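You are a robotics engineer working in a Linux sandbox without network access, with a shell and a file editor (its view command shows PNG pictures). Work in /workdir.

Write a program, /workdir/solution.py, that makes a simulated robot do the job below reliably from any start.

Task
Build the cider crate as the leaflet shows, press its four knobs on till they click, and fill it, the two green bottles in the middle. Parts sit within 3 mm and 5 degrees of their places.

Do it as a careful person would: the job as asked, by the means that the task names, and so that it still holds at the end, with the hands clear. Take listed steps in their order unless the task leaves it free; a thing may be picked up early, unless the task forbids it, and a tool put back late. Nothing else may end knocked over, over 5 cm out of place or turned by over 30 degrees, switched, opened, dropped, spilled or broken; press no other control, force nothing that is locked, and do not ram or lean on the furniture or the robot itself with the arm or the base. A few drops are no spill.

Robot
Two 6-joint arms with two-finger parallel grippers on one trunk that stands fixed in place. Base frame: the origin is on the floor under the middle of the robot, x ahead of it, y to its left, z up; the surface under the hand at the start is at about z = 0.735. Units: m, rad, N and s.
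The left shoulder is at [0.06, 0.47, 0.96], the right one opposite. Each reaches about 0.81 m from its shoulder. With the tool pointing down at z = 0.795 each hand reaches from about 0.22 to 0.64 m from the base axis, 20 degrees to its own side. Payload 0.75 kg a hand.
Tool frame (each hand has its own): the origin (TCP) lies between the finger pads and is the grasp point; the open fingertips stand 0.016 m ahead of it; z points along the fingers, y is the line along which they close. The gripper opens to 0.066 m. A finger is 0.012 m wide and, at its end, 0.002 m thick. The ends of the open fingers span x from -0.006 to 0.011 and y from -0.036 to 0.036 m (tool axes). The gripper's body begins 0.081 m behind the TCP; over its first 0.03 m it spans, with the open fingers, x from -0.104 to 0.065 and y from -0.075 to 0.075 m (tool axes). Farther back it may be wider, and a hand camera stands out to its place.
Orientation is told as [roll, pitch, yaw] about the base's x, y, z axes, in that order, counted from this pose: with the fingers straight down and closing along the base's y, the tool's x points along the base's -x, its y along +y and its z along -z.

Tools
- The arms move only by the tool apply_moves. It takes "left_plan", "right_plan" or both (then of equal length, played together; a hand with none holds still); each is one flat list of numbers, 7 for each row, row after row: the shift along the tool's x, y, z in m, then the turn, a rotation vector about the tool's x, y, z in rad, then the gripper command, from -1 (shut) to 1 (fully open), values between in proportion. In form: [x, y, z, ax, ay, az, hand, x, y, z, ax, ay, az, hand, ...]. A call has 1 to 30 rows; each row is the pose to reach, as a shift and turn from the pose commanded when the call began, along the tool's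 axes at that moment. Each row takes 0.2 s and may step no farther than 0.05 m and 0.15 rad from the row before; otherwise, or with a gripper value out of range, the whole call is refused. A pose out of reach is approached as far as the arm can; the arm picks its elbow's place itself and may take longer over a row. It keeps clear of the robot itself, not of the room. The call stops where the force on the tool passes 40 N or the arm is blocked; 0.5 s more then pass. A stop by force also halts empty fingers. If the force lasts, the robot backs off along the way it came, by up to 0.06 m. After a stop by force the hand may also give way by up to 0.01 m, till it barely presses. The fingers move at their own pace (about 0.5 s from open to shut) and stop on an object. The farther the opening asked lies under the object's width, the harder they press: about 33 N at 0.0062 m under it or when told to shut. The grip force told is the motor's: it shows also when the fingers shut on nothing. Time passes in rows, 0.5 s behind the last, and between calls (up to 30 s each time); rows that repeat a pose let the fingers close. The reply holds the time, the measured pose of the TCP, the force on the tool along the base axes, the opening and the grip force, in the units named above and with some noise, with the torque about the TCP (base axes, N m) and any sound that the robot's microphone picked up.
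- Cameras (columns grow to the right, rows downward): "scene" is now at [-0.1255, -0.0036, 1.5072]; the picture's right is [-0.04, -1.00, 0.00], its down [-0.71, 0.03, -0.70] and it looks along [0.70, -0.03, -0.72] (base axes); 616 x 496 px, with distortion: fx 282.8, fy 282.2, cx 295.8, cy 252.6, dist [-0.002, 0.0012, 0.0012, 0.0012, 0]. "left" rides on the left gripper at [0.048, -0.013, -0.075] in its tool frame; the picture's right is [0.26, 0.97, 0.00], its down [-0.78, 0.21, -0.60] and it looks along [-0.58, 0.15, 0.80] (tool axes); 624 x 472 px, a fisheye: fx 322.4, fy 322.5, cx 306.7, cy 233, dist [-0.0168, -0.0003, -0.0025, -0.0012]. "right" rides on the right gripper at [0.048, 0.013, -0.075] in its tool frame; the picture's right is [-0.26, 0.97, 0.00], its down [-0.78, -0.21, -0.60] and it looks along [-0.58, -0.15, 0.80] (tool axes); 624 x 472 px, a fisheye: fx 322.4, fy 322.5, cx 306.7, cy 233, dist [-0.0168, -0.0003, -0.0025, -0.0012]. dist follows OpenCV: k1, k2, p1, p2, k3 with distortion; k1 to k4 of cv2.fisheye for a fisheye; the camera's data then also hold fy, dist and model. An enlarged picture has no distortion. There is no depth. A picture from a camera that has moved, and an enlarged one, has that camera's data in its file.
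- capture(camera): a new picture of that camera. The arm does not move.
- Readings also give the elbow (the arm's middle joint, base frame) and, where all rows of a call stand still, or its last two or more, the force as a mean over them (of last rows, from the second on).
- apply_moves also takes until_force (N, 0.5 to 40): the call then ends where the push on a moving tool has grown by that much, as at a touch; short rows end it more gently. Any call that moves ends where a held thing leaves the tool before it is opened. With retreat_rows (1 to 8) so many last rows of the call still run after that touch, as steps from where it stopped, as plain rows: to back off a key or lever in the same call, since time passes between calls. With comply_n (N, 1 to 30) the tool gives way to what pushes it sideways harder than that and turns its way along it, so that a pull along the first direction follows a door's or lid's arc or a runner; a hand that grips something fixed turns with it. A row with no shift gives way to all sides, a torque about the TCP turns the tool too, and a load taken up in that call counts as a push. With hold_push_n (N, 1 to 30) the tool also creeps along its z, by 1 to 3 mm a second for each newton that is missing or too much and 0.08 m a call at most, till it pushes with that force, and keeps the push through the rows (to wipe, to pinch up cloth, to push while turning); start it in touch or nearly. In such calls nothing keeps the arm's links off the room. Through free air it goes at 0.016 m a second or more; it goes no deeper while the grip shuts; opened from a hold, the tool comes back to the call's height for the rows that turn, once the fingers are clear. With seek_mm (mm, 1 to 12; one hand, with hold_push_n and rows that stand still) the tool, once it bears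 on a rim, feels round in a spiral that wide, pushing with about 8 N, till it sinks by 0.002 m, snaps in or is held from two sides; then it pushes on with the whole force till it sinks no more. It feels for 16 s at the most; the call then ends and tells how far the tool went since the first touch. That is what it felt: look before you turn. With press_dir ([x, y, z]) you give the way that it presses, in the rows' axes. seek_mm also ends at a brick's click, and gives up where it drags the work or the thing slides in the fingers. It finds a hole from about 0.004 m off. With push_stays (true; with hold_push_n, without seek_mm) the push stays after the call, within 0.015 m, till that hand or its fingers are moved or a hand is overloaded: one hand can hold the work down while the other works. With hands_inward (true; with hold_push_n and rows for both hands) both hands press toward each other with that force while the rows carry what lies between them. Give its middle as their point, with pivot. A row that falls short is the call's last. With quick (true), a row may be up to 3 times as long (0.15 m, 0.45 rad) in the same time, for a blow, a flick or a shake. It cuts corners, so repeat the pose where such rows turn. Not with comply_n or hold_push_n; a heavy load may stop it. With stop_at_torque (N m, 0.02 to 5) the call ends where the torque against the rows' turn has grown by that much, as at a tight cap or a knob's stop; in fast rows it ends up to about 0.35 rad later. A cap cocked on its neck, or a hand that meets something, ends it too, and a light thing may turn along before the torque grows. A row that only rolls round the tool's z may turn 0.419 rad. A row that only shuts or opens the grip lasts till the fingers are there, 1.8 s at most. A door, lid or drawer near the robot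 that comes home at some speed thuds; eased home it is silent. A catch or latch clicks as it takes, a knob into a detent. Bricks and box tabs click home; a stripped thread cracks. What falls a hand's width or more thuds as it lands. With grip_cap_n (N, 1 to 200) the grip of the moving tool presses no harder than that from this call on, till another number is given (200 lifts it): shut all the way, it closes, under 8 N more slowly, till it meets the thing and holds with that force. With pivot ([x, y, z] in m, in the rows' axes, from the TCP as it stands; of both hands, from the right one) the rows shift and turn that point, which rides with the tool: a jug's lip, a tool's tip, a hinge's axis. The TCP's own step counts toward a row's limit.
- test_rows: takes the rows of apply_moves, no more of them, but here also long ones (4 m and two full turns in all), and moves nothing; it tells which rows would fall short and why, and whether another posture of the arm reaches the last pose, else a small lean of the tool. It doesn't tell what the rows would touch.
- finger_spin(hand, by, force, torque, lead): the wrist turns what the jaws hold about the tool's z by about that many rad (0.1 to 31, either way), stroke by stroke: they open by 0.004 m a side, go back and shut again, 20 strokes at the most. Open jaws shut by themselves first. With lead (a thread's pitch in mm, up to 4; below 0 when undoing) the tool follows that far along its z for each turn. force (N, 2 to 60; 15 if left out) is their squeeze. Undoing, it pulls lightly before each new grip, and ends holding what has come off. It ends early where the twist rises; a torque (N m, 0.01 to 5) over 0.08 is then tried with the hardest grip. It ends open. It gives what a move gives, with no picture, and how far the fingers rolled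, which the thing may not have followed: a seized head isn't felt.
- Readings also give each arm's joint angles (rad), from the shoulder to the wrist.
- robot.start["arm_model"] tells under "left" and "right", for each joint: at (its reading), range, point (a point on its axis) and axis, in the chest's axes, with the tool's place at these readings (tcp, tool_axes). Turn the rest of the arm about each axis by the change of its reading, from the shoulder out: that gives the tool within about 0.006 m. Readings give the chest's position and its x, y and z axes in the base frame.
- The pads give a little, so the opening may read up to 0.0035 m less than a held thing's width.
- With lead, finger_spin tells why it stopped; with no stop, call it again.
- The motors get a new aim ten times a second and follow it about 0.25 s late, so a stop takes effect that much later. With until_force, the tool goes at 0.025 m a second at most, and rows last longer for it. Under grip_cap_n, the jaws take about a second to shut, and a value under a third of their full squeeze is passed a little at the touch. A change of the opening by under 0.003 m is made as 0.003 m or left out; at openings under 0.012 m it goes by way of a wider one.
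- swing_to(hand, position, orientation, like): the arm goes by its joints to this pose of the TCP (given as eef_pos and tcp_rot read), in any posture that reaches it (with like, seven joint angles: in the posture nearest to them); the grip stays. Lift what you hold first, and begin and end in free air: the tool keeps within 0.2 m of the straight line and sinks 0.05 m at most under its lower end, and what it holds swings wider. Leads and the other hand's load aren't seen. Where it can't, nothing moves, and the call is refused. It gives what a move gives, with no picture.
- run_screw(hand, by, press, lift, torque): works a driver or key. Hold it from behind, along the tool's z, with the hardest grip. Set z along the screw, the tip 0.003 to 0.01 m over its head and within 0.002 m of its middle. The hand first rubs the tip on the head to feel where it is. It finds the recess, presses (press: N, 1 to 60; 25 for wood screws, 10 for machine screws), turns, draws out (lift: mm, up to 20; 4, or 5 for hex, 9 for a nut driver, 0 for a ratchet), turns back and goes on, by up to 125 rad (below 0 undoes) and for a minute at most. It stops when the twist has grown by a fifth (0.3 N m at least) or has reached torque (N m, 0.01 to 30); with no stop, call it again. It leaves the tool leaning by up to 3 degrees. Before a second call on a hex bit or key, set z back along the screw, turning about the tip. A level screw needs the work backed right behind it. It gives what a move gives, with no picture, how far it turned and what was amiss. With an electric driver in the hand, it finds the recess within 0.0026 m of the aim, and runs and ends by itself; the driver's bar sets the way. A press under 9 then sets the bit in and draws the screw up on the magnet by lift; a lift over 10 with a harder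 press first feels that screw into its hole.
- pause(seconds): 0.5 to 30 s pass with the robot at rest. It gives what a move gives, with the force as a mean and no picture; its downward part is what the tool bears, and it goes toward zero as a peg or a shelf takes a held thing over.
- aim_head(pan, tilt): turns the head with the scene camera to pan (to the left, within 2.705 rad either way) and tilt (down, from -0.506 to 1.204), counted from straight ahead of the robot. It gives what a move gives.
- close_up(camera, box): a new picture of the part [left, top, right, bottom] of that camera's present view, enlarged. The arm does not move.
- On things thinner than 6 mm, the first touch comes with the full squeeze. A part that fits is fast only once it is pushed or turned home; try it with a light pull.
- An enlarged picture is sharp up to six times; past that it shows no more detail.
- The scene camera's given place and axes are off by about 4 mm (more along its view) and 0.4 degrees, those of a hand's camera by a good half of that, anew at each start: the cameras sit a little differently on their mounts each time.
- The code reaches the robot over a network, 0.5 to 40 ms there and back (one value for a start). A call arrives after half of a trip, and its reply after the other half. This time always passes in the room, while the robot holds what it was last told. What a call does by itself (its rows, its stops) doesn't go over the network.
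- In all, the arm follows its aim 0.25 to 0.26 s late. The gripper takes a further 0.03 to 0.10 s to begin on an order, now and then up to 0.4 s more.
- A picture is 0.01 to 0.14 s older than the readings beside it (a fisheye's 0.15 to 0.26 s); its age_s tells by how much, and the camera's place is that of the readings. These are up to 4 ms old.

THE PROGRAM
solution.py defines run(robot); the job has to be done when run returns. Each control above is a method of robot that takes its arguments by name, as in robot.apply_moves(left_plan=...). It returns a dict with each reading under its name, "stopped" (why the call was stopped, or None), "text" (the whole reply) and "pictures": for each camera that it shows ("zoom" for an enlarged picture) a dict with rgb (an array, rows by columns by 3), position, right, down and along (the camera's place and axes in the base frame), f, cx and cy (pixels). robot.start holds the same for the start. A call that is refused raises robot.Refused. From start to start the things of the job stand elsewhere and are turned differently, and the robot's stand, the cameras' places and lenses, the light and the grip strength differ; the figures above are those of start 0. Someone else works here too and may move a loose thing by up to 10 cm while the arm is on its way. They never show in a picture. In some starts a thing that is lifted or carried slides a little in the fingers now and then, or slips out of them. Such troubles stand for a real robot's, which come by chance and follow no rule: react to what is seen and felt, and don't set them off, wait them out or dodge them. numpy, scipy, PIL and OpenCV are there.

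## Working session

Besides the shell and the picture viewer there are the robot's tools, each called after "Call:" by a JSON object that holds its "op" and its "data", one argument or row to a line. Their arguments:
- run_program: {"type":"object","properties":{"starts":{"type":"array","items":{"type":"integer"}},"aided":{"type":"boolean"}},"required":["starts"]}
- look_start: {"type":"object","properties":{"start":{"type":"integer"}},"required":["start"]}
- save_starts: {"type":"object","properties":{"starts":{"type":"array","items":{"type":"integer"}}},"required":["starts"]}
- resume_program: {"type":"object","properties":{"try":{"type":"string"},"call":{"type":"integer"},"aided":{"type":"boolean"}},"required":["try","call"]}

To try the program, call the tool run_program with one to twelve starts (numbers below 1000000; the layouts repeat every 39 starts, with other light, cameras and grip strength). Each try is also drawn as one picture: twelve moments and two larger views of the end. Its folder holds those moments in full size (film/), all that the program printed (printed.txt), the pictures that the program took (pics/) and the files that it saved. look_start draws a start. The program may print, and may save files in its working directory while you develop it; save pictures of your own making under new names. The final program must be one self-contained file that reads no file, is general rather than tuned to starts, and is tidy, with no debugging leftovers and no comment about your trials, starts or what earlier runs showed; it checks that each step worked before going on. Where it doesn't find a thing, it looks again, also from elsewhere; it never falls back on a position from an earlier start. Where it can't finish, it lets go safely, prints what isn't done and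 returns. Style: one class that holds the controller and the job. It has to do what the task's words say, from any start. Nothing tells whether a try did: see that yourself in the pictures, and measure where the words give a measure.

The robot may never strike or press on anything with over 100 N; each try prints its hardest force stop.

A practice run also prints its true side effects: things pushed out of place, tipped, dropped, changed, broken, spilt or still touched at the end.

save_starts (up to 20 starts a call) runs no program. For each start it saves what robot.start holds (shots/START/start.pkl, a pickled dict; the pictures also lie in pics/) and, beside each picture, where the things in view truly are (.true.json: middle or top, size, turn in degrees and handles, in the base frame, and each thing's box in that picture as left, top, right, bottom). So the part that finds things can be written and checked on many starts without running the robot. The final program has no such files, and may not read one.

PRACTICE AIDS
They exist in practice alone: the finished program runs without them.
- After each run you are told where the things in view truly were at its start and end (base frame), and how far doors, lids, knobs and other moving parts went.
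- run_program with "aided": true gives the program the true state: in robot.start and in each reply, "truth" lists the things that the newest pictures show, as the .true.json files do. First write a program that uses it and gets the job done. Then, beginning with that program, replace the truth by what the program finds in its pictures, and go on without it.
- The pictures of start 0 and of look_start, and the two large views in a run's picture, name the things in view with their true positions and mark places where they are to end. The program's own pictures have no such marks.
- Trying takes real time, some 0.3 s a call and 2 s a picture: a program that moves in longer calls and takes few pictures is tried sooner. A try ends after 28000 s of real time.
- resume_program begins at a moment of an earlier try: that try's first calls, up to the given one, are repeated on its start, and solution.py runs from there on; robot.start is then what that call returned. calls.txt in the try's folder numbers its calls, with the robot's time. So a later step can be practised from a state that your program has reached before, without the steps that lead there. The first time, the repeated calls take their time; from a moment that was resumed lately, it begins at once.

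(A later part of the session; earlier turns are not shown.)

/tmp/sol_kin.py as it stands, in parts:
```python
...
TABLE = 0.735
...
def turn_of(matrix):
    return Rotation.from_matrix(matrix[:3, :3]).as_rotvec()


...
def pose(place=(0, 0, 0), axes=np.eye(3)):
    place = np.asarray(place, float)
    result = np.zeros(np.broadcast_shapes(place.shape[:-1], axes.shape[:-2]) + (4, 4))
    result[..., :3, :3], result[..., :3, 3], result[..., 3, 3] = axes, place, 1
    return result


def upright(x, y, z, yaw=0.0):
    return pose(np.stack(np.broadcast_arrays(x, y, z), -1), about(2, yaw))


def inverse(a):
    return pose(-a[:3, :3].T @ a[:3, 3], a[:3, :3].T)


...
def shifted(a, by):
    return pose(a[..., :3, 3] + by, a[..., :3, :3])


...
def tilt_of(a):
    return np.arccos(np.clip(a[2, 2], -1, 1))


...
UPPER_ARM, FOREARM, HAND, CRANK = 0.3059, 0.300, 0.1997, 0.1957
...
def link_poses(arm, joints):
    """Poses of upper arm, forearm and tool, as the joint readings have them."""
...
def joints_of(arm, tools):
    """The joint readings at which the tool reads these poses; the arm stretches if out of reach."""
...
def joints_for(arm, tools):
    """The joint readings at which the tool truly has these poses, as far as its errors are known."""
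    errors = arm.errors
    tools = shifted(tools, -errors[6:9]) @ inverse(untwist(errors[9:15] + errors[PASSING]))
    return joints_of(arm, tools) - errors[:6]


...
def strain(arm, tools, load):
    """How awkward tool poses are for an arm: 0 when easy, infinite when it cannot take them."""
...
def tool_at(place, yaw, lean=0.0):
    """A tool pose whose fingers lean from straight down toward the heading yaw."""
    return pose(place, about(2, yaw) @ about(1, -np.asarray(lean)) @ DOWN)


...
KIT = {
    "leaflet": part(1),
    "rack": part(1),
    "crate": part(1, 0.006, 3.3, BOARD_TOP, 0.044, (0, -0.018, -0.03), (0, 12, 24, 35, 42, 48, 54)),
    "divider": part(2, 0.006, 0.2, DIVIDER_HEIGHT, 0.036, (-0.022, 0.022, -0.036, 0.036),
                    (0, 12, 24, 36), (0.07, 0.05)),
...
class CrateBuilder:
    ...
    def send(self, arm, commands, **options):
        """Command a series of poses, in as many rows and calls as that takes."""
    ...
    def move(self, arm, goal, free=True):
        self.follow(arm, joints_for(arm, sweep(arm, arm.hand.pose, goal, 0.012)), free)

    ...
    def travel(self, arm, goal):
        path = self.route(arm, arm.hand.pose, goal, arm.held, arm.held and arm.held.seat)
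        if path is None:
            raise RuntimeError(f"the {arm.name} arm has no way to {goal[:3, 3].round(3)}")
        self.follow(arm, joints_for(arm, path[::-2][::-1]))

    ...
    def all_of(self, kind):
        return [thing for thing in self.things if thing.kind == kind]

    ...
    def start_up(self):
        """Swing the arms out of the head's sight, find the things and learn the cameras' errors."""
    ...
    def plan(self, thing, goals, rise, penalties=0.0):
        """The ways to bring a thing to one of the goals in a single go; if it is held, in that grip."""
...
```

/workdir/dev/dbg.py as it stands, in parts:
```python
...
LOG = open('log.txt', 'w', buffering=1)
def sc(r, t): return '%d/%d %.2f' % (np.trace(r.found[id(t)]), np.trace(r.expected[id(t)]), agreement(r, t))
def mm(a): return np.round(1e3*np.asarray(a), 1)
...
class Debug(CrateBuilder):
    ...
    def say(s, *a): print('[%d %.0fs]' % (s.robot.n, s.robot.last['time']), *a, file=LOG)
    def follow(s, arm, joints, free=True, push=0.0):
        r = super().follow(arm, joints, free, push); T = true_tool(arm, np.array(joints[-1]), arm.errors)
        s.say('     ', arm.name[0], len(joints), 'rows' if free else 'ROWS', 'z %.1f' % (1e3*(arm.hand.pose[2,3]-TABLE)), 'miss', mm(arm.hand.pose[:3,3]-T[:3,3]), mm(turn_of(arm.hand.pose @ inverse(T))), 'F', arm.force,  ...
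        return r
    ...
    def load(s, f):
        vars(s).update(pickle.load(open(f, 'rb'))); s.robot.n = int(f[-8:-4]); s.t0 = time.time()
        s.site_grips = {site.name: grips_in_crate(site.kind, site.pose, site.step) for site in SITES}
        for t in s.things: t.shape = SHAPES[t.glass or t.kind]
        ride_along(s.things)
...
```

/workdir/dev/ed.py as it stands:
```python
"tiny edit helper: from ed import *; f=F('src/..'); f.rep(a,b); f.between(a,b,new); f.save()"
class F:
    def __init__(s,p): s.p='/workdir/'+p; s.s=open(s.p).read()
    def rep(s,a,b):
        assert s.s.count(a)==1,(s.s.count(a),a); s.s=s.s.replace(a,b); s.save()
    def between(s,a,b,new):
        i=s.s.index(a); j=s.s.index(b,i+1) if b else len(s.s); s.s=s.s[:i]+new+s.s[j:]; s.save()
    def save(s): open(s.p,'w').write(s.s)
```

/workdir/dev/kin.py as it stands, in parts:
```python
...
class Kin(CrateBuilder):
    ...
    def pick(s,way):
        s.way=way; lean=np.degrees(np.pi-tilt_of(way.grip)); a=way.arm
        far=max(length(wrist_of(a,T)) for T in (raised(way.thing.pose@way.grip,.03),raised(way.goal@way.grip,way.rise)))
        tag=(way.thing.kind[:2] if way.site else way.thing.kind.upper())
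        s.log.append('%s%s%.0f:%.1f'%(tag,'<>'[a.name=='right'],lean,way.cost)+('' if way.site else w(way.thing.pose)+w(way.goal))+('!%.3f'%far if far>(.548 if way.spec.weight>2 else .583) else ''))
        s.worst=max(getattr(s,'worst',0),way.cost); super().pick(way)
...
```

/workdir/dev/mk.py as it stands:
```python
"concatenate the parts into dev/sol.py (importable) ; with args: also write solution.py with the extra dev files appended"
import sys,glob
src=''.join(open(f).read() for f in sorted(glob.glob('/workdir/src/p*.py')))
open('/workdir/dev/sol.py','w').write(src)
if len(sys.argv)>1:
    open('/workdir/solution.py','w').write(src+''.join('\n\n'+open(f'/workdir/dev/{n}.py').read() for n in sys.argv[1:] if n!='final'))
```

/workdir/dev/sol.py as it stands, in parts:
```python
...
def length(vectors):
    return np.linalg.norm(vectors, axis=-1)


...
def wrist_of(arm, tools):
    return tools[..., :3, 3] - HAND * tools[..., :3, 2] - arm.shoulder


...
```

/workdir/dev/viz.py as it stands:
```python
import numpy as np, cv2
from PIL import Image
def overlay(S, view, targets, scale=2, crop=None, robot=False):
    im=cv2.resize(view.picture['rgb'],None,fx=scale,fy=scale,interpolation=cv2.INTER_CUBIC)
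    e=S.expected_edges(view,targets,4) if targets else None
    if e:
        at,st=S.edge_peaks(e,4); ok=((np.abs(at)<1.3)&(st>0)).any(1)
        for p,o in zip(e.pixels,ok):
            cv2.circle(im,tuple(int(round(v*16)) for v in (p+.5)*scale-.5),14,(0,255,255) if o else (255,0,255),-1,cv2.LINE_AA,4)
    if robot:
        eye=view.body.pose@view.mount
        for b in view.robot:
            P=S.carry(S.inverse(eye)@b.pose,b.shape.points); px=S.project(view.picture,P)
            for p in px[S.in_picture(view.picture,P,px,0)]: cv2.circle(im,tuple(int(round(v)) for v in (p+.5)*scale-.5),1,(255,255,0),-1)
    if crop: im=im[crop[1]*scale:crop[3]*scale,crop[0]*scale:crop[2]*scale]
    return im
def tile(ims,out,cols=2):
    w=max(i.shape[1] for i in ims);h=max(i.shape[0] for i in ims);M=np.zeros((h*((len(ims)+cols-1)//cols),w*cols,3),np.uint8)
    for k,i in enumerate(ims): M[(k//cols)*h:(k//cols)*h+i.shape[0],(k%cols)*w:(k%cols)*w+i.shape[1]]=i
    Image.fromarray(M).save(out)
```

```bash
cd /workdir; dev/lg 019_start5 0 2000 'rows|ROWS| look | sd |lower|!!' 150 | sed -E 's/head \[[^]]*\]//' | head -90; cat /tmp/kin1.txt | wc -l
```

```text
[7 7s] SURVEY  new 23 gone [] moved [] missing []
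[15 37s] WAY right long - cost 2.1 lean 10 (0.3214 0.0269 -94.4) (0.5400 -0.4750 -90.0)
[37 82s] WAY right long - cost 2.3 lean 10 (0.3944 0.0003 -87.7) (0.4650 -0.6250 180.0)
[60 121s] WAY right crate - cost 9.3 lean 42 (0.5284 0.0008 0.7344 88.1) (0.3660 -0.0160 -0.0)
[86 166s] WAY right divider (0, -0.034, 0) cost 0.5 lean 12 (0.3862 -0.1758 0.7430 0.3) (0.3324 -0.0168 0.7490 90.1)
[116 204s] PLACED divider [-0.5 0.6 0.6] tilt 0.5
[116 204s] WAY right divider (0, 0.034, 0) cost 0.5 lean 12 (0.3865 -0.2258 0.7430 -179.7) (0.4001 -0.0164 0.7490 -89.7)
[149 246s] PLACED divider [0.1 -0.3 0.5] tilt 0.3
[149 246s] WAY left short (1, -0.11, 0) cost 0.9 lean 10 (0.5722 0.3809 -178.2) (0.2562 -0.0172 0.7490 90.2)
[186 302s] PLACED short [-0.2 -0.2 -0.1] tilt 0.3
[186 302s] WAY left short (1, 0.11, 0) cost 1.6 lean 40 (0.5561 0.2367 -154.5) (0.4769 -0.0170 0.7490 90.3)
[222 349s] PLACED short [0.8 0.5 0.8] tilt 0.2
[222 349s] WAY right long (2, 0, -0.076) cost 0.1 lean 0 (0.4666 -0.6238 -179.7) (0.3667 -0.0932 0.7670 -179.8)
[254 399s] PLACED long [-1. -0.5 0.3] tilt 0.1
[254 399s] WAY left long (2, 0, 0.076) cost 0.1 lean 0 (0.4239 0.2758 -87.0) (0.3659 0.0586 0.7670 0.3)
[287 449s] PLACED long [-0. -0.2 -0.] tilt 0.2
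[287 449s] WAY left short (3, -0.11, 0) cost 0.5 lean 0 (0.5638 0.3162 179.7) (0.2567 -0.0175 0.7850 90.3)
[316 487s] PLACED short [0.6 0.8 -0.4] tilt 0.1
[316 487s] WAY left short (3, 0.11, 0) cost 1.3 lean 30 (0.5589 0.4740 -146.9) (0.4768 -0.0165 0.7850 90.5)
[348 531s] PLACED short [0.6 -0.1 0.3] tilt 0.1
[348 531s] WAY right long (4, 0, -0.076) cost 0.0 lean 0 (0.5414 -0.4749 -89.6) (0.3678 -0.0942 0.8030 -0.2)
[377 577s] PLACED long [-0.4 -0. 0.9] tilt 0.3
[377 577s] WAY left long (4, 0, 0.076) cost 0.0 lean 0 (0.3263 0.3250 -92.3) (0.3683 0.0576 0.8030 -0.2)
[409 625s] PLACED long [-0.3 -0.6 0.5] tilt 0.2
[409 625s] WAY right knob (5, -0.11, -0.076) cost 0.3 lean 0 (0.3139 -0.2751 -0.0) (0.2587 -0.0955 0.8210 -1.0)
 ~~ call 440 heard: snap ['stopped', 'text', 'time', 'chest position', 'chest axes', 'head pan, tilt', 'heard', 'pictures']
[441 672s] PRESSED True knob -2.1
[446 676s] PLACED knob [-0.2 0.2 0.3] tilt 0.2
[446 676s] WAY right knob (5, -0.11, 0.076) cost 0.4 lean 12 (0.4406 -0.4947 -0.0) (0.2596 0.0566 0.8210 -1.3)
 ~~ call 473 heard: snap ['stopped', 'text', 'time', 'chest position', 'chest axes', 'head pan, tilt', 'heard', 'pictures']
[474 719s] PRESSED True knob 1.8
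[479 724s] PLACED knob [-0.8 0.1 0.9] tilt 0.5
[479 724s] WAY right knob (5, 0.11, -0.076) cost 0.6 lean 12 (0.3369 -0.3404 -0.0) (0.4758 -0.0976 0.8209 72.7)
 ~~ call 507 heard: snap ['stopped', 'text', 'time', 'chest position', 'chest axes', 'head pan, tilt', 'heard', 'pictures']
[508 764s] PRESSED True knob -1.4
[513 768s] PLACED knob [-0.9 -0.2 0.8] tilt 0.1
[513 768s] WAY right knob (5, 0.11, 0.076) cost 1.9 lean 42 (0.4202 -0.3086 -0.0) (0.4808 0.0554 0.8209 118.0)
 ~~ call 541 heard: snap ['stopped', 'text', 'time', 'chest position', 'chest axes', 'head pan, tilt', 'heard', 'pictures']
[542 808s] PRESSED True knob 0.0
[547 812s] PLACED knob [-0.7 -0.1 0.6] tilt 0.2
[547 812s] WAY right bottle (6, 0.068, 0.034) cost 0.7 lean 38 (0.5313 -0.1881 0.0) (0.4369 0.0129 0.7489 57.4)
[580 855s] PLACED bottle [0.6 -0.2 0.6] tilt 0.3
[580 855s] WAY right bottle (6, 0, 0.034) cost 0.4 lean 30 (0.4810 -0.2969 0.0) (0.3690 0.0159 0.7489 -2.6)
[614 899s] PLACED bottle [-0.7 -0.5 1.1] tilt 0.8
[614 899s] WAY right bottle (6, 0.068, -0.034) cost 0.4 lean 30 (0.4280 -0.3949 -0.0) (0.4339 -0.0552 0.7489 -2.6)
[645 942s] PLACED bottle [0.2 2. 1.5] tilt 0.4
[645 942s] WAY right bottle (6, -0.068, 0.034) cost 0.7 lean 38 (0.6637 -0.3875 0.0) (0.3012 0.0191 0.7489 -2.7)
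[680 991s] PLACED bottle [-1. 1.7 2.1] tilt 0.9
[680 991s] WAY right bottle (6, 0, -0.034) cost 0.7 lean 38 (0.6263 -0.2276 -0.0) (0.3659 -0.0522 0.7488 42.2)
[712 1034s] PLACED bottle [0.8 -0.1 1.4] tilt 0.4
[712 1034s] WAY right bottle (6, -0.068, -0.034) cost 2.3 lean 52 (0.7142 -0.2770 0.0) (0.2981 -0.0492 0.7488 -2.6)
[721 1049s] TROUBLE RuntimeError('the right arm was stopped: stopped in row 2 
[725 1053s] SURVEY  new [] gone [] moved [] missing []
[725 1053s] TROUBLE in recover RuntimeError('the right arm was stopped: stopped in row 2 
[728 1056s] TROUBLE in recover RuntimeError('the right arm was stopped: stopped in row 5 
[731 1060s] TROUBLE in recover RuntimeError('the right arm was stopped: stopped in row 5 
[734 1063s] TROUBLE in recover RuntimeError('the right arm was stopped: stopped in row 6 
[755 1084s] TROUBLE in recover RuntimeError('the right arm was stopped: stopped in row 3 
[783 1111s] SURVEY  new [] gone [] moved [] missing []
[783 1111s] TROUBLE in recover RuntimeError('the right arm was stopped: stopped in row 3 
39
```

```bash
cd /workdir; dev/lg 019_start5 713 760 'SURVEY|TROUBLE' 130 | head -50; dev/lg 019_start5 60 80 'SURVEY|TROUBLE' 130; dev/lg 019_start5 400 545 ' rows |look|sd|WAY|lower' 130 | grep -B2 -E "snap" | grep push
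```

```text
[713 1041s] r 20 rows z 211.3 miss [-0.2 0.2 -4.3] [-3.1 8.8 -2.4] F [-14.4 -4.8 0.6] open 55.7
[714 1041s] look r hand [-0.2 -0.9 -1.6] [4.9 -4.1 5.9] 32/37 0.82 all 61/84
[714 1041s] bottle [0. -0.2 0.] [-0. 0. -0.] sd [1.5 1.2 0.1] 28/47 0.58
[715 1042s] r 1 rows z 199.3 miss [2.7 0.2 5.8] [5.7 -7.5 -1.9] F [2.1 -0.5 4.7] open 41.7
[716 1043s] r 1 rows z 169.5 miss [-0. -0.5 1.] [3.5 -2.1 -0.2] F [2.4 -0.2 4.3] open 41.7
[717 1044s] r 1 rows z 160.9 miss [0. 0.1 -0.6] [0.1 -3. -0.3] F [1.1 0.7 3.7] open 41.7
[717 1044s] lower 3 calls, ends [0. 0.1 -0.6] [0.1 -3. -0.3]
[719 1047s] r 3 rows z 161.7 miss [-1.3 0.4 -23.8] [-15.5 14.9 14.8] F [18.5 7.4 -19.5] open 26.0
 !! call 720 apply_moves STOPPED stopped in row 2 
[723 1052s] r 3 rows z 169.8 miss [0.5 -1.8 -18.6] [-12.9 31.1 -10.5] F [25.2 8.7 -23.7] open 26.0
 !! call 724 apply_moves STOPPED stopped in row 2 
 !! call 727 apply_moves STOPPED stopped in row 5 
 !! call 730 apply_moves STOPPED stopped in row 5 
 !! call 733 apply_moves STOPPED stopped in row 6 
 !! call 736 apply_moves STOPPED stopped in row 8 
 !! call 738 apply_moves STOPPED stopped in row 3 
 !! call 740 apply_moves STOPPED stopped in row 4 
 !! call 742 apply_moves STOPPED stopped in row 3 
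 !! call 744 apply_moves STOPPED stopped in row 4 
 !! call 746 apply_moves STOPPED stopped in row 4 
 !! call 748 apply_moves STOPPED stopped in row 3 
 !! call 750 apply_moves STOPPED stopped in row 3 
 !! call 752 apply_moves STOPPED stopped in row 4 
 !! call 754 apply_moves STOPPED stopped in row 3 
 !! call 757 apply_moves STOPPED stopped in row 3 
 !! call 759 apply_moves STOPPED stopped in row 8 
 !! call 761 apply_moves STOPPED stopped in row 3 
[60 121s] look r hand [0.2 0.8 0.2] [0.5 -3.1 1.9] 41/57 0.43 all 2450/2686
[60 121s] long [1.6 1.2 0.] [-0. 0. 5.5] sd [0.5 0.2 0.1] 282/302 0.89
[60 121s] WAY right crate - cost 9.3 lean 42 (0.5284 0.0008 0.7344 88.1) (0.3660 -0.0160 -0.0)
[62 131s] r 39 rows z 126.0 miss [4.1 2. 5.6] [10.2 -12.7 -0.4] F [2.2 0.8 3.6] open 32.8
[63 131s] look r hand [0.2 0.1 1.7] [5.7 3.1 2.] 20/33 0.61 all 514/640
[63 131s] crate [-0. 1.2 0.] [0. 0. 0.3] sd [0.7 0.7 0.1] 190/215 0.86
[64 133s] r 1 rows z 98.1 miss [-0.6 1.1 -0.4] [4. -0.9 1.4] F [3.1 1.9 3.6] open 19.9
[65 134s] r 1 rows z 67.8 miss [-0.1 -0.5 -0.2] [-3.9 2.9 0.9] F [-6.5 -4.5 2.6] open 19.9
[66 135s] r 1 rows z 57.5 miss [-1.4 -1.9 -3.5] [-11.5 10.1 2.4] F [-13.2 -8.8 4.6] open 19.9
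[67 136s] r 1 rows z 59.8 miss [0.2 0.7 -0.1] [1.3 -4.5 1.1] F [2. 0.3 2.3] open 19.9
[67 136s] lower 4 calls, ends [0.3 0.7 -1.2] [7.2 -3.4 6.3]
[69 140s] r 3 rows z 78.1 miss [-1.8 1.2 -4.7] [9.9 20.5 -11.7] F [13.5 9.8 -12.2] open 5.9
[72 152s] r 23 rows z 96.1 miss [3.3 2.6 9.5] [-6.3 -32.4 27.4] F [-0.3 0.3 0.7] open 5.9
[74 152s] look r hand [-0.9 0.8 0.6] [1.6 4.4 -3.5] 398/449 0.75 all 1091/1291
[74 152s] crate [-3.4 0.2 4.2] [1.2 18.2 -6.2] sd [0.2 0.1 0.2] 396/441 0.79
[75 154s] r 1 rows z 68.2 miss [2.1 0.1 2.6] [0.3 -2.5 8.1] F [0.4 1.4 1.2] open 5.9
[76 155s] r 1 rows z 65.1 miss [1.5 -1.7 -0.5] [-4. -0. -3.4] F [1. 0.5 -0.3] open 5.9
[77 156s] r 1 rows z 64.1 miss [0.3 -1.4 -1.2] [0.5 -1.7 -5.9] F [0.6 2.7 -0.3] open 5.9
[78 157s] r 1 rows z 63.8 miss [-0.6 -0.3 -0.7] [1.6 -1.1 1.7] F [0.3 2.5 0.1] open 5.9
[79 158s] r 1 rows z 61.6 miss [-1.3 0.3 0.] [-1.6 -3.1 5.7] F [0.8 4. -0.6] open 5.9
[80 160s] r 1 rows z 60.3 miss [-0.3 -0.6 -1.1] [-4.9 0.5 4.4] F [-2.9 -5.8 0.7] open 5.9
[438 669s] r 1 ROWS z 107.3 miss [-1.5 -3.6 -6.6] [-9.8 7.1 -1.2] F [3.6 6.3 13.3] open 19.6 push 32
[439 670s] r 1 ROWS z 107.2 miss [-1.5 -3.7 -6.7] [-9.7 9.1 -3.1] F [0.4 -2.8 16.1] open 19.6 push 36
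[471 716s] r 1 ROWS z 109.4 miss [-1.1 -1.9 -1.3] [-3.3 27. -15.7] F [2.3 2.4 5.] open 20.2 push 16
[472 717s] r 1 ROWS z 109.2 miss [-1.3 -2.4 -1.5] [-2. 37.5 -21.9] F [5. 11.7 11.] open 20.2 push 20
[505 760s] r 1 ROWS z 108.6 miss [-1.3 -1.1 -0.7] [23.4 32.4 -32.5] F [1.9 -0.8 12.3] open 19.6 push 20
[506 761s] r 1 ROWS z 108.4 miss [-1.5 -1.4 -0.8] [32.6 35.4 -36.2] F [13.1 9.1 17.1] open 19.6 push 24
[539 804s] r 1 ROWS z 111.2 miss [-0.2 -1.1 -1.4] [-11.3 -2.2 7.] F [-7.4 -6. 6.8] open 20.4 push 4
[540 806s] r 1 ROWS z 111.4 miss [-0.2 -2.2 -1.3] [-23.5 -18.2 14.5] F [13.1 12.8 3.] open 20.4 push 8
```

View /workdir/runs/019_start5/film.png

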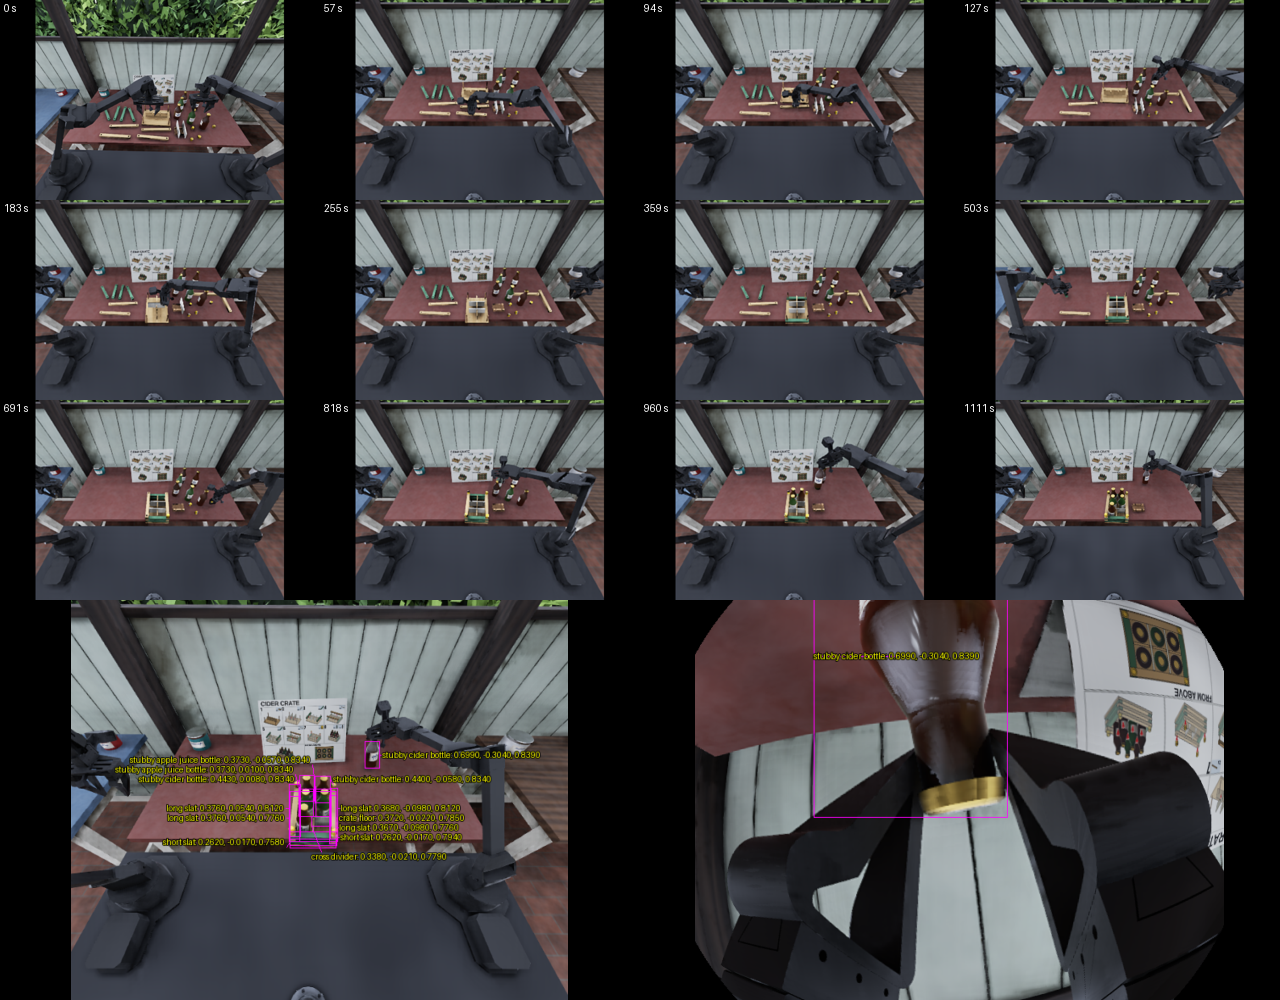

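```bash
cd /workdir; cat > dev/c1.py <<'E'
import sys,pickle,glob; sys.path[:0]=['/workdir/dev']
from sol import *
np.set_printoptions(precision=3,suppress=True,linewidth=200)
for f in ['look_0063','look_0714','table_0725','table_0783']:
    g=glob.glob(f'runs/019_start5/{f}.pkl')
    if not g: print('no',f); continue
    before,_=pickle.load(open(g[0],'rb')); a=pickle.loads(before)[1]['right']
    print(f,a.joints,'wrist %.3f'%length(wrist_of(a,a.reading)),wrist_of(a,a.reading),'load',a.load,'F',a.force,'\n trims',a.trims.ravel(),'\n err',a.errors[:6])
st=pickle.load(open('shots/5/start.pkl','rb')); print(st['arm_model']['right']['range'])
E
python dev/c1.py; ls runs/019_start5 | grep -v look_ | tr '\n' ' '; grep -m3 "STOPPED" runs/019_start5/log.txt; cat dev/x4.py
```

```text
look_0063 [ 0.607  0.929  0.924  0.697  0.922 -1.258] wrist 0.566 [0.463 0.322 0.048] load 0.0 F [2.2 0.8 3.6] 
 trims [-0.001  0.    -0.001  0.001  0.002 -0.004  0.001 -0.002  0.005  0.004 -0.001 -0.001] 
 err [-0.012 -0.005  0.004  0.043  0.01  -0.024]
look_0714 [ 0.3    0.693  1.166 -0.093  0.368  0.092] wrist 0.536 [0.502 0.155 0.107] load 0.0 F [-14.4  -4.8   0.6] 
 trims [-0.002  0.002  0.001  0.006 -0.001  0.006 -0.001  0.003 -0.008 -0.015 -0.006 -0.006] 
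 err [-0.013 -0.006 -0.     0.045  0.016 -0.025]
no table_0725
no table_0783
[[-3.05433, 3.05433], [-1.81514, 1.22173], [0.0, 0.0], [0.03491, 3.10669], [-3.05433, 3.05433], [-1.8326, 2.19911], [-3.05433, 3.05433]]
calls.txt film film.png log.txt pics printed.txt solution.py state_0015.pkl state_0037.pkl state_0060.pkl state_0086.pkl state_0116.pkl state_0149.pkl state_0186.pkl state_0222.pkl state_0254.pkl state_0287.pkl state_0316.pkl state_0348.pkl state_0377.pkl state_0409.pkl state_0446.pkl state_0479.pkl state_0513.pkl state_0547.pkl state_0580.pkl state_0614.pkl state_0645.pkl state_0680.pkl state_0712.pkl state_0783.pkl table_0007.pkl things.txt    !! call 720 apply_moves STOPPED stopped in row 2 (right hand): the force on the tool passed its limit at 40 N (the readings are from after the stop); the commanded pose is now the measured one
   !! call 724 apply_moves STOPPED stopped in row 2 (right hand): the force on the tool passed its limit at 40 N (the readings are from after the stop); the commanded pose is now the measured one
   !! call 727 apply_moves STOPPED stopped in row 5 (right hand): the force on the tool passed its limit at 40 N (the readings are from after the stop); the commanded pose is now the measured one
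def run(robot):
    b=Debug(robot); b.load('/workdir/runs/011_start0/state_0067.pkl')
    class Stop(Exception): pass
    orig=b.pick
    def pick(way):
        arm=way.arm; orig(way); arm.load=3.3
        def line(goal,step):
            arm.trims=np.zeros((2,6))
            try: CrateBuilder.follow(b,arm,joints_for(arm,sweep(arm,arm.hand.pose,goal,step)[1:]),False); return True
            except RuntimeError: return False
        def reach(goal):
            for k in range(12):
                if line(goal,.002): return k
        T=raised(way.thing.pose@way.grip,.06); out=unit(wrist_of(arm,T)*(1,1,0))
        def at(d,dz=0):
            U=raised(T,dz); w=wrist_of(arm,U); return shifted(U,out*(np.sqrt(d*d-w[2]**2)-length(w[:2])))
        print('lift stops',reach(T),'in stops',reach(at(.55)))
        for d in (.555,.535,.51,.47,.43):
            res=[]
            for name,a,c,speeds in (('in',at(d),at(d-.048),(3,4,6,8,12,16,24)),('out',at(d-.048),at(d),(6,8,12,16,24)),('up',at(d),at(d,.072),(8,12,18,24,36)),('down',at(d,.072),at(d),(18,36))):
                best=0
                for v in speeds:
                    reach(a); w=length(wrist_of(arm,arm.reading))
                    if not line(c,v*1.001e-3): break
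                    best=v
                res.append('%s(%.3f) %d'%(name,w,best))
            print(d,' | '.join(res))
        raise Stop
    b.pick=pick
    try: b.advance()
    except Stop: pass
```

```bash
cd /workdir; python - <<'E'
import sys; sys.path.insert(0,'/workdir/dev')
from ed import *
f=F('dev/dbg.py')
f.rep('''    def follow(s, arm, joints, free=True, push=0.0):
''','''    def send(s, arm, commands, **options):
        q = arm.joints; r = super().send(arm, commands, **options)
        pickle.dump(dict(n=s.robot.n, arm=arm.name, q0=q, q=arm.joints, aims=joints_of(arm, np.array(commands)), F=arm.force, T=r[arm.name+'_torque'], load=arm.load, stopped=r['stopped'], opening=arm.opening, grip=r[arm.name+'_gripper_force']), MOVES); MOVES.flush()
        return r
    def follow(s, arm, joints, free=True, push=0.0):
''')
f.rep('''def sc(r, t)''','''MOVES = open('moves.pkl', 'wb')
def sc(r, t)''')
E
cat > dev/x5.py <<'E'
def torques(arm, r):
    F = np.array(r[arm.name+'_contact_force']); T = np.array(r[arm.name+'_torque']); q = arm.joints
    P = link_poses(arm, q)[2]; out = []
    for k in range(6):
        N = link_poses(arm, q + 1e-6*np.eye(6)[k])[2]
        out.append((F @ (N-P)[:3,3] + T @ turn_of(N @ inverse(P)))/1e-6)
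    return np.array(out)
def run(robot):
    b = Debug(robot); b.start_up(); arm = b.arms['right']
    thing = max(b.all_of('bottle'), key=lambda t: t.pose[0,3])
    way = min([w for w in b.plan(thing, np.array([shifted(thing.pose, (-.02,0,0))]), 0.02)], key=lambda w: w.cost)
    print('lean', 180-np.degrees(tilt_of(way.grip)), way.cost)
    class Stop(Exception): pass
    def stop(*a): raise Stop
    b.move = stop
    try: b.pick(way)
    except Stop: pass
    aim = joints_of(arm, arm.command); q0 = arm.joints
    def step(d, rows=1):
        nonlocal aim
        new = aim + d; r = b.send(arm, link_poses(arm, np.vstack([np.linspace(aim, new, rows+1)[1:], new]))[2]); aim = joints_of(arm, arm.command)
        print('%s q %s lead %s tau %s |F| %.0f z %.0f %s' % (mm(d)[1:3], mm(arm.joints-q0)[1:3], mm(aim-arm.joints)[1:3], torques(arm, r)[[1,2,4]], length(arm.force), 1e3*(arm.held.pose[2,3]-TABLE), 'STOP' if r['stopped'] else ''))
    e = np.eye(6); step(0*e[0])
    for k in range(5): step(-.012*e[2])
    for k in range(12): step(-.01*e[1])
    for k in range(3): step(-.03*e[1], 2)
    for k in range(6): step(.015*e[2])
    for k in range(4): step(.012*e[1])
    for k in range(3): step(.03*e[2], 2)
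    for k in range(6): step(-.015*e[1])
E
python dev/mk.py dbg x5
```

```text
(no output)
```

Call:
{"op": "run_program", "data": {
  "starts": [5]
}}

```text
start 5: the program ran to its end; ended at 89 s after 64 calls; force stops 2, the hardest at 40 N; side effects: porch crate bottle3 is still touched; picture: runs/020_start5/film.png
truly, at the start (base frame, m): crate floor middle [0.532, -0.004, 0.785], turned -92.0 degrees; short slat middle [0.564, 0.469, 0.744], turned -147.0 degrees; long slat middle [0.331, 0.321, 0.744], turned 88.0 degrees; short slat middle [0.561, 0.232, 0.744], turned -155.0 degrees; long slat middle [0.429, 0.272, 0.744], turned -87.0 degrees; short slat middle [0.569, 0.311, 0.744], turned -1.0 degrees; long slat middle [0.326, 0.023, 0.744], turned -94.0 degrees; short slat middle [0.577, 0.376, 0.744], turned 2.0 degrees; long slat middle [0.398, -0.004, 0.744], turned -88.0 degrees; cross divider middle [0.39, -0.18, 0.773], turned 0.0 degrees; cross divider middle [0.39, -0.23, 0.773], turned 0.0 degrees; stubby cider bottle middle [0.542, -0.192, 0.82], turned -80.0 degrees; stubby apple juice bottle middle [0.488, -0.303, 0.82], turned -75.0 degrees; stubby cider bottle middle [0.438, -0.401, 0.82], turned 150.0 degrees; stubby cider bottle middle [0.72, -0.282, 0.82], turned -63.0 degrees; stubby apple juice bottle middle [0.632, -0.232, 0.82], turned -79.0 degrees
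truly, at the end (base frame, m): crate floor middle [0.532, -0.004, 0.785], turned -92.0 degrees; short slat middle [0.564, 0.469, 0.744], turned -147.0 degrees; long slat middle [0.331, 0.321, 0.744], turned 88.0 degrees; short slat middle [0.561, 0.232, 0.744], turned -155.0 degrees; long slat middle [0.429, 0.272, 0.744], turned -87.0 degrees; short slat middle [0.569, 0.311, 0.744], turned -1.0 degrees; long slat middle [0.326, 0.023, 0.744], turned -94.0 degrees; short slat middle [0.577, 0.376, 0.744], turned 2.0 degrees; long slat middle [0.398, -0.004, 0.744], turned -88.0 degrees; cross divider middle [0.39, -0.18, 0.773], turned 0.0 degrees; cross divider middle [0.39, -0.23, 0.773], turned 0.0 degrees; stubby cider bottle middle [0.542, -0.192, 0.82], turned -80.0 degrees; stubby apple juice bottle middle [0.488, -0.303, 0.82], turned -75.0 degrees; stubby cider bottle middle [0.438, -0.401, 0.82], turned 150.0 degrees; stubby cider bottle middle [0.706, -0.283, 0.822], turned -66.0 degrees; stubby apple juice bottle middle [0.632, -0.232, 0.82], turned -79.0 degrees
2 -52.2] lead [-41.9 -29. ] tau [6.2 2.8 0.5] |F| 11 z 13 
[-10.  -0.] q [ 10.3 -52.3] lead [-50.9 -28.9] tau [7.7 3.9 0.5] |F| 13 z 13 
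[-10.  -0.] q [  9.4 -58.2] lead [-60.1 -23. ] tau [7.7 3.  0.4] |F| 15 z 15 
[-10.  -0.] q [  8.7 -59.1] lead [-69.3 -22.1] tau [ 9.   1.4 -1.1] |F| 27 z 17 
[-10.  -0.] q [  8.3 -59.6] lead [-78.9 -21.6] tau [10.6  1.6 -1.4] |F| 32 z 18 
[-10.  -0.] q [  7. -59.] lead [-87.7 -22.2] tau [13.   3.5 -0.6] |F| 32 z 17 
[-10.  -0.] q [  6.6 -61.4] lead [-97.3 -19.8] tau [13.4  2.7 -1.2] |F| 38 z 19 
[-10.  -0.] q [  5.8 -61.3] lead [-32.  -21.3] tau [1.5 1.6 0.5] |F| 8 z 20 STOP
[-10.  -0.] q [  6.2 -61.8] lead [-42.4 -20.8] tau [ 4.4  1.1 -0.2] |F| 12 z 21 
[-10.  -0.] q [  6.2 -64.2] lead [-52.4 -18.3] tau [6.9 3.4 0.6] |F| 11 z 21 
[-30.  -0.] q [  5.  -64.8] lead [-81.2 -17.8] tau [11.3  2.7 -0.9] |F| 30 z 22 
[-30.  -0.] q [  4.3 -62.8] lead [-32.9 -19.9] tau [0.7 0.9 0.2] |F| 5 z 23 STOP
[-30.  -0.] q [  3.8 -65.1] lead [-62.4 -17.7] tau [8.  3.1 0.2] |F| 16 z 24 
[ 0. 15.] q [  3.1 -64.7] lead [-61.7  -3. ] tau [ 6.6 -0.3 -1.6] |F| 26 z 24 
[ 0. 15.] q [  3.1 -51.9] lead [-61.7  -0.8] tau [ 7.2  1.  -1.2] |F| 22 z 19 
[ 0. 15.] q [  2.2 -30.1] lead [-60.8  -7.7] tau [ 6.5 -0.5 -1.5] |F| 27 z 10 
[ 0. 15.] q [  1.3 -19.8] lead [-59.9  -3. ] tau [ 7.3  1.9 -0.6] |F| 18 z 6 
[ 0. 15.] q [ 0.3 -5.8] lead [-59.  -2.] tau [ 6.6  0.3 -1.4] |F| 23 z 0 
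[ 0. 15.] q [-4.  7.] lead [-54.6   0.2] tau [ 5.4 -0.9 -1.7] |F| 23 z -2 
[12.  0.] q [-6.  10.8] lead [-40.7  -3.5] tau [ 3.  -2.3 -1.8] |F| 22 z -2 
[12.  0.] q [-6.8 15. ] lead [-27.8  -7.8] tau [ 0.1 -2.7 -1.4] |F| 15 z -2 
[12.  0.] q [-7.1 16.1] lead [-15.5  -8.8] tau [-0.7 -0.8 -0.4] |F| 3 z -2 
[12.  0.] q [-7.2 17.3] lead [ -3.4 -10. ] tau [-3.2 -2.8 -0.8] |F| 7 z -2 
[ 0. 30.] q [-10.4  24.6] lead [-0.2 12.6] tau [-6.5 -6.4 -2.3] |F| 14 z -2 
[ 0. 30.] q [-20.4  38.2] lead [ 9.8 29. ] tau [-9.3 -8.4 -3.1] |F| 17 z -2 
[ 0. 30.] q [-36.5  67.2] lead [25.9 30. ] tau [-12.9 -10.9  -3.5] |F| 22 z -1 
[-15.  -0.] q [-48.5  84.7] lead [22.8 12.5] tau [-11.   -8.1  -2.7] |F| 16 z -1 
[-15.  -0.] q [-54.2  91.7] lead [13.6  5.6] tau [-8.8 -7.6 -2.6] |F| 16 z -1 
[-15.  -0.] q [-55.7  92.9] lead [0.1 4.3] tau [-4.1 -3.8 -1.7] |F| 7 z -1 
[-15.  -0.] q [-57.6  92.9] lead [-13.    4.4] tau [-2.2 -3.5 -1.8] |F| 9 z -1 
[-15.  -0.] q [-57.9  92.4] lead [-27.7   4.9] tau [ 0.4 -2.8 -2. ] |F| 14 z -0 
[-15.  -0.] q [-63.2 100.2] lead [-37.5  -2.9] tau [ 2.4 -2.3 -1.9] |F| 19 z -0
```

```bash
cd /workdir; cat > dev/x6.py <<'E'
def moment(q, load):
    e, f = .3059*np.sin(q[1]+CRANK), np.sin(q[1]+q[2]); h = np.sin(q[1]+q[2]+q[4])
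    return 9.81*(.18*np.sin(q[1]+.09) + 1.443*e + .35*f + .08*h) + load*(e + .3*f + .2*h)
def run(robot):
    b = Debug(robot); b.start_up(); arm = b.arms['right']
    thing = min(b.all_of('bottle'), key=lambda t: t.pose[1,3] + t.pose[0,3])
    KIT['bottle'].leans = (45,)
    way = min([w for w in b.plan(thing, np.array([upright(.55,-.6,TABLE)]), 0.02)], key=lambda w: w.cost)
    b.pick(way); e = np.eye(6); az = -.25
    def at(r, z): return tool_at((*(arm.shoulder[:2] + r*np.array([np.cos(az), np.sin(az)])), TABLE+.16+z), az, np.radians(45))
    b.travel(arm, at(.55, .2))
    for z in (.16, .05):
        for r in np.arange(.57, .72, .015):
            q = joints_for(arm, at(r, z))
            if not np.isfinite(strain(arm, at(r, z)[None], 0)[0]): break
            b.follow(arm, np.linspace(arm.joints, q, 4)[1:], free=False); q = arm.joints
            aim = joints_of(arm, arm.command); aim[2] -= .02
            out = []
            for lead in (.06, .06):
                aim[1] = arm.joints[1] - lead; a = arm.joints[1]
                reply = b.send(arm, link_poses(arm, np.array([aim]))[2]); out.append('%.0f (tau %.1f)%s' % (1e3*(a-arm.joints[1]), torques(arm, reply)[1], ' STOP' if reply['stopped'] else ''))
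            print('z %.2f r %.3f wrist %.3f M %.2f' % (z, r, length(wrist_of(arm, link_poses(arm, q)[2])), moment(q, 3.9)), *out)
            if q[1] - arm.joints[1] < .012: break
        try: b.move(arm, at(.55, z))
        except RuntimeError: print('stuck'); return
E
sed -n '1,6p' dev/x5.py > dev/tq.py; python dev/mk.py dbg tq x6
```

```text
(no output)
```

Call:
{"op": "run_program", "data": {
  "starts": [5,44,2]
}}

```text
start 5: the program crashed; ended at 56 s after 26 calls; force stops 0; side effects: porch crate bottle2 is still touched; picture: runs/021_start5/film.png
truly, at the start (base frame, m): crate floor middle [0.532, -0.004, 0.785], turned -92.0 degrees; short slat middle [0.564, 0.469, 0.744], turned -147.0 degrees; long slat middle [0.331, 0.321, 0.744], turned 88.0 degrees; short slat middle [0.561, 0.232, 0.744], turned -155.0 degrees; long slat middle [0.429, 0.272, 0.744], turned -87.0 degrees; short slat middle [0.569, 0.311, 0.744], turned -1.0 degrees; long slat middle [0.326, 0.023, 0.744], turned -94.0 degrees; short slat middle [0.577, 0.376, 0.744], turned 2.0 degrees; long slat middle [0.398, -0.004, 0.744], turned -88.0 degrees; cross divider middle [0.39, -0.18, 0.773], turned 0.0 degrees; cross divider middle [0.39, -0.23, 0.773], turned 0.0 degrees; stubby cider bottle middle [0.542, -0.192, 0.82], turned -80.0 degrees; stubby apple juice bottle middle [0.488, -0.303, 0.82], turned -75.0 degrees; stubby cider bottle middle [0.438, -0.401, 0.82], turned 150.0 degrees; stubby cider bottle middle [0.72, -0.282, 0.82], turned -63.0 degrees; stubby apple juice bottle middle [0.632, -0.232, 0.82], turned -79.0 degrees
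truly, at the end (base frame, m): crate floor middle [0.532, -0.004, 0.785], turned -92.0 degrees; short slat middle [0.564, 0.469, 0.744], turned -147.0 degrees; long slat middle [0.331, 0.321, 0.744], turned 88.0 degrees; short slat middle [0.561, 0.232, 0.744], turned -155.0 degrees; long slat middle [0.429, 0.272, 0.744], turned -87.0 degrees; short slat middle [0.569, 0.311, 0.744], turned -1.0 degrees; long slat middle [0.326, 0.023, 0.744], turned -94.0 degrees; short slat middle [0.577, 0.376, 0.744], turned 2.0 degrees; long slat middle [0.398, -0.004, 0.744], turned -88.0 degrees; cross divider middle [0.39, -0.18, 0.773], turned 0.0 degrees; cross divider middle [0.39, -0.23, 0.773], turned 0.0 degrees; stubby cider bottle middle [0.542, -0.192, 0.82], turned -80.0 degrees; stubby apple juice bottle middle [0.488, -0.303, 0.82], turned -75.0 degrees; stubby cider bottle middle [0.618, -0.62, 0.995], turned 90.0 degrees; stubby cider bottle middle [0.72, -0.282, 0.82], turned -63.0 degrees; stubby apple juice bottle middle [0.632, -0.232, 0.82], turned -79.0 degrees
Traceback (most recent call last):
  File "solution.py", line 1779, in run
    reply = b.send(arm, link_poses(arm, np.array([aim]))[2]); out.append('%.0f (tau %.1f)%s' % (1e3*(a-arm.joints[1]), torques(arm, reply)[1], ' STOP' if reply['stopped'] else ''))
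                                                                                                                       ~~~~~~~~~~~~~~~~~~~^^^
TypeError: 'NoneType' object is not subscriptable

start 44: the program crashed; ended at 56 s after 26 calls; force stops 0; side effects: porch crate bottle2 is still touched; picture: runs/021_start44/film.png
truly, at the start (base frame, m): crate floor middle [0.532, -0.004, 0.785], turned -92.0 degrees; short slat middle [0.564, 0.469, 0.744], turned -147.0 degrees; long slat middle [0.331, 0.321, 0.744], turned 88.0 degrees; short slat middle [0.561, 0.232, 0.744], turned -155.0 degrees; long slat middle [0.429, 0.271, 0.744], turned -87.0 degrees; short slat middle [0.569, 0.311, 0.744], turned -1.0 degrees; long slat middle [0.326, 0.023, 0.744], turned -94.0 degrees; short slat middle [0.577, 0.376, 0.744], turned 2.0 degrees; long slat middle [0.398, -0.004, 0.744], turned -88.0 degrees; cross divider middle [0.39, -0.18, 0.773], turned 0.0 degrees; cross divider middle [0.39, -0.23, 0.773], turned 0.0 degrees; stubby cider bottle middle [0.542, -0.192, 0.82], turned -80.0 degrees; stubby apple juice bottle middle [0.488, -0.303, 0.82], turned -76.0 degrees; stubby cider bottle middle [0.437, -0.401, 0.82], turned 150.0 degrees; stubby cider bottle middle [0.72, -0.282, 0.82], turned -63.0 degrees; stubby apple juice bottle middle [0.631, -0.232, 0.82], turned -79.0 degrees
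truly, at the end (base frame, m): crate floor middle [0.532, -0.004, 0.785], turned -92.0 degrees; short slat middle [0.564, 0.469, 0.744], turned -147.0 degrees; long slat middle [0.331, 0.321, 0.744], turned 88.0 degrees; short slat middle [0.561, 0.232, 0.744], turned -155.0 degrees; long slat middle [0.429, 0.271, 0.744], turned -87.0 degrees; short slat middle [0.569, 0.311, 0.744], turned -1.0 degrees; long slat middle [0.326, 0.023, 0.744], turned -94.0 degrees; short slat middle [0.577, 0.376, 0.744], turned 2.0 degrees; long slat middle [0.398, -0.004, 0.744], turned -88.0 degrees; cross divider middle [0.39, -0.18, 0.773], turned 0.0 degrees; cross divider middle [0.39, -0.23, 0.773], turned 0.0 degrees; stubby cider bottle middle [0.542, -0.192, 0.82], turned -80.0 degrees; stubby apple juice bottle middle [0.488, -0.303, 0.82], turned -76.0 degrees; stubby cider bottle middle [0.618, -0.614, 0.994], turned 75.0 degrees; stubby cider bottle middle [0.72, -0.282, 0.82], turned -63.0 degrees; stubby apple juice bottle middle [0.631, -0.232, 0.82], turned -79.0 degrees
Traceback (most recent call last):
  File "solution.py", line 1779, in run
    reply = b.send(arm, link_poses(arm, np.array([aim]))[2]); out.append('%.0f (tau %.1f)%s' % (1e3*(a-arm.joints[1]), torques(arm, reply)[1], ' STOP' if reply['stopped'] else ''))
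                                                                                                                       ~~~~~~~~~~~~~~~~~~~^^^
TypeError: 'NoneType' object is not subscriptable

start 2: the program crashed; ended at 55 s after 26 calls; force stops 0; side effects: porch crate bottle2 is still touched; picture: runs/021_start2/film.png
truly, at the start (base frame, m): crate floor middle [0.491, -0.045, 0.785], turned -91.0 degrees; short slat middle [0.541, 0.12, 0.744], turned 2.0 degrees; long slat middle [0.288, 0.284, 0.744], turned -94.0 degrees; short slat middle [0.522, 0.198, 0.744], turned 4.0 degrees; long slat middle [0.365, 0.269, 0.744], turned -94.0 degrees; short slat middle [0.592, 0.27, 0.744], turned -5.0 degrees; long slat middle [0.304, -0.005, 0.744], turned -90.0 degrees; short slat middle [0.528, 0.358, 0.744], turned -25.0 degrees; long slat middle [0.348, -0.017, 0.744], turned -89.0 degrees; cross divider middle [0.34, -0.23, 0.773], turned 0.0 degrees; cross divider middle [0.34, -0.28, 0.773], turned 0.0 degrees; stubby cider bottle middle [0.497, -0.232, 0.82], turned -83.0 degrees; stubby apple juice bottle middle [0.485, -0.319, 0.82], turned 44.0 degrees; stubby cider bottle middle [0.374, -0.448, 0.82], turned -59.0 degrees; stubby cider bottle middle [0.597, -0.252, 0.82], turned 174.0 degrees; stubby apple juice bottle middle [0.57, -0.345, 0.82], turned -90.0 degrees
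truly, at the end (base frame, m): crate floor middle [0.491, -0.045, 0.785], turned -91.0 degrees; short slat middle [0.541, 0.12, 0.744], turned 2.0 degrees; long slat middle [0.288, 0.284, 0.744], turned -94.0 degrees; short slat middle [0.522, 0.198, 0.744], turned 4.0 degrees; long slat middle [0.365, 0.269, 0.744], turned -94.0 degrees; short slat middle [0.592, 0.27, 0.744], turned -5.0 degrees; long slat middle [0.304, -0.005, 0.744], turned -90.0 degrees; short slat middle [0.528, 0.358, 0.744], turned -25.0 degrees; long slat middle [0.348, -0.017, 0.744], turned -89.0 degrees; cross divider middle [0.34, -0.23, 0.773], turned 0.0 degrees; cross divider middle [0.34, -0.28, 0.773], turned 0.0 degrees; stubby cider bottle middle [0.497, -0.232, 0.82], turned -83.0 degrees; stubby apple juice bottle middle [0.485, -0.319, 0.82], turned 44.0 degrees; stubby cider bottle middle [0.613, -0.624, 0.991], turned -29.0 degrees; stubby cider bottle middle [0.597, -0.252, 0.82], turned 174.0 degrees; stubby apple juice bottle middle [0.57, -0.345, 0.82], turned -90.0 degrees
Traceback (most recent call last):
  File "solution.py", line 1779, in run
    reply = b.send(arm, link_poses(arm, np.array([aim]))[2]); out.append('%.0f (tau %.1f)%s' % (1e3*(a-arm.joints[1]), torques(arm, reply)[1], ' STOP' if reply['stopped'] else ''))
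                                                                                                                       ~~~~~~~~~~~~~~~~~~~^^^
TypeError: 'NoneType' object is not subscriptable
```

```bash
cd /workdir; sed -n '1,7p' dev/x5.py > dev/tq.py; tail -1 dev/tq.py; python dev/mk.py dbg tq x6; grep -c FAIL /tmp/kin1.txt; awk '{print $1,$2,$3,$4,$5}' /tmp/kin1.txt | tr '\n' ';'
```

```text
    return np.array(out)
3
0 27s 23 worst 6.7;1 28s 23 worst 2.6;2 70s 40 worst 1.8;3 25s 23 worst 4.9;4 35s 40 worst 4.6;5 27s 23 worst 9.2;6 27s 23 worst 4.0;7 24s 24 worst 4.0;8 25s 24 worst 6.4;9 47s 40 worst 7.6;10 27s 24 worst 12.3;11 24s 24 worst 4.5;12 22s 22 worst 2.6;13 24s 25 worst 5.3;14 25s 24 worst 6.2;15 22s 23 worst 12.6;16 23s 24 worst 20.2;17 23s 24 worst 2.9;18 25s 24 worst 13.4;19 27s 26 worst 7.0;20 18s 23 worst 4.8;21 25s 23 worst 4.8;22 35s 40 worst 7.1;23 37s 40 worst 6.3;24 24s 23 worst 7.3;25 33s 40 worst 6.3;26 24s 24 worst 7.8;27 23s 23 worst 7.3;28 26s 23 worst 2.9;29 25s 23 worst 3.6;30 34s 40 worst 6.3;31 25s 24 worst 2.5;32 25s 23 worst 5.0;33 8s 1 worst 1.1;34 34s 40 worst 7.4;35 23s 24 worst 3.9;36 16s 10 worst 4.3;37 33s 27 worst 17.3;38 21s 23 worst 3.8;
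```

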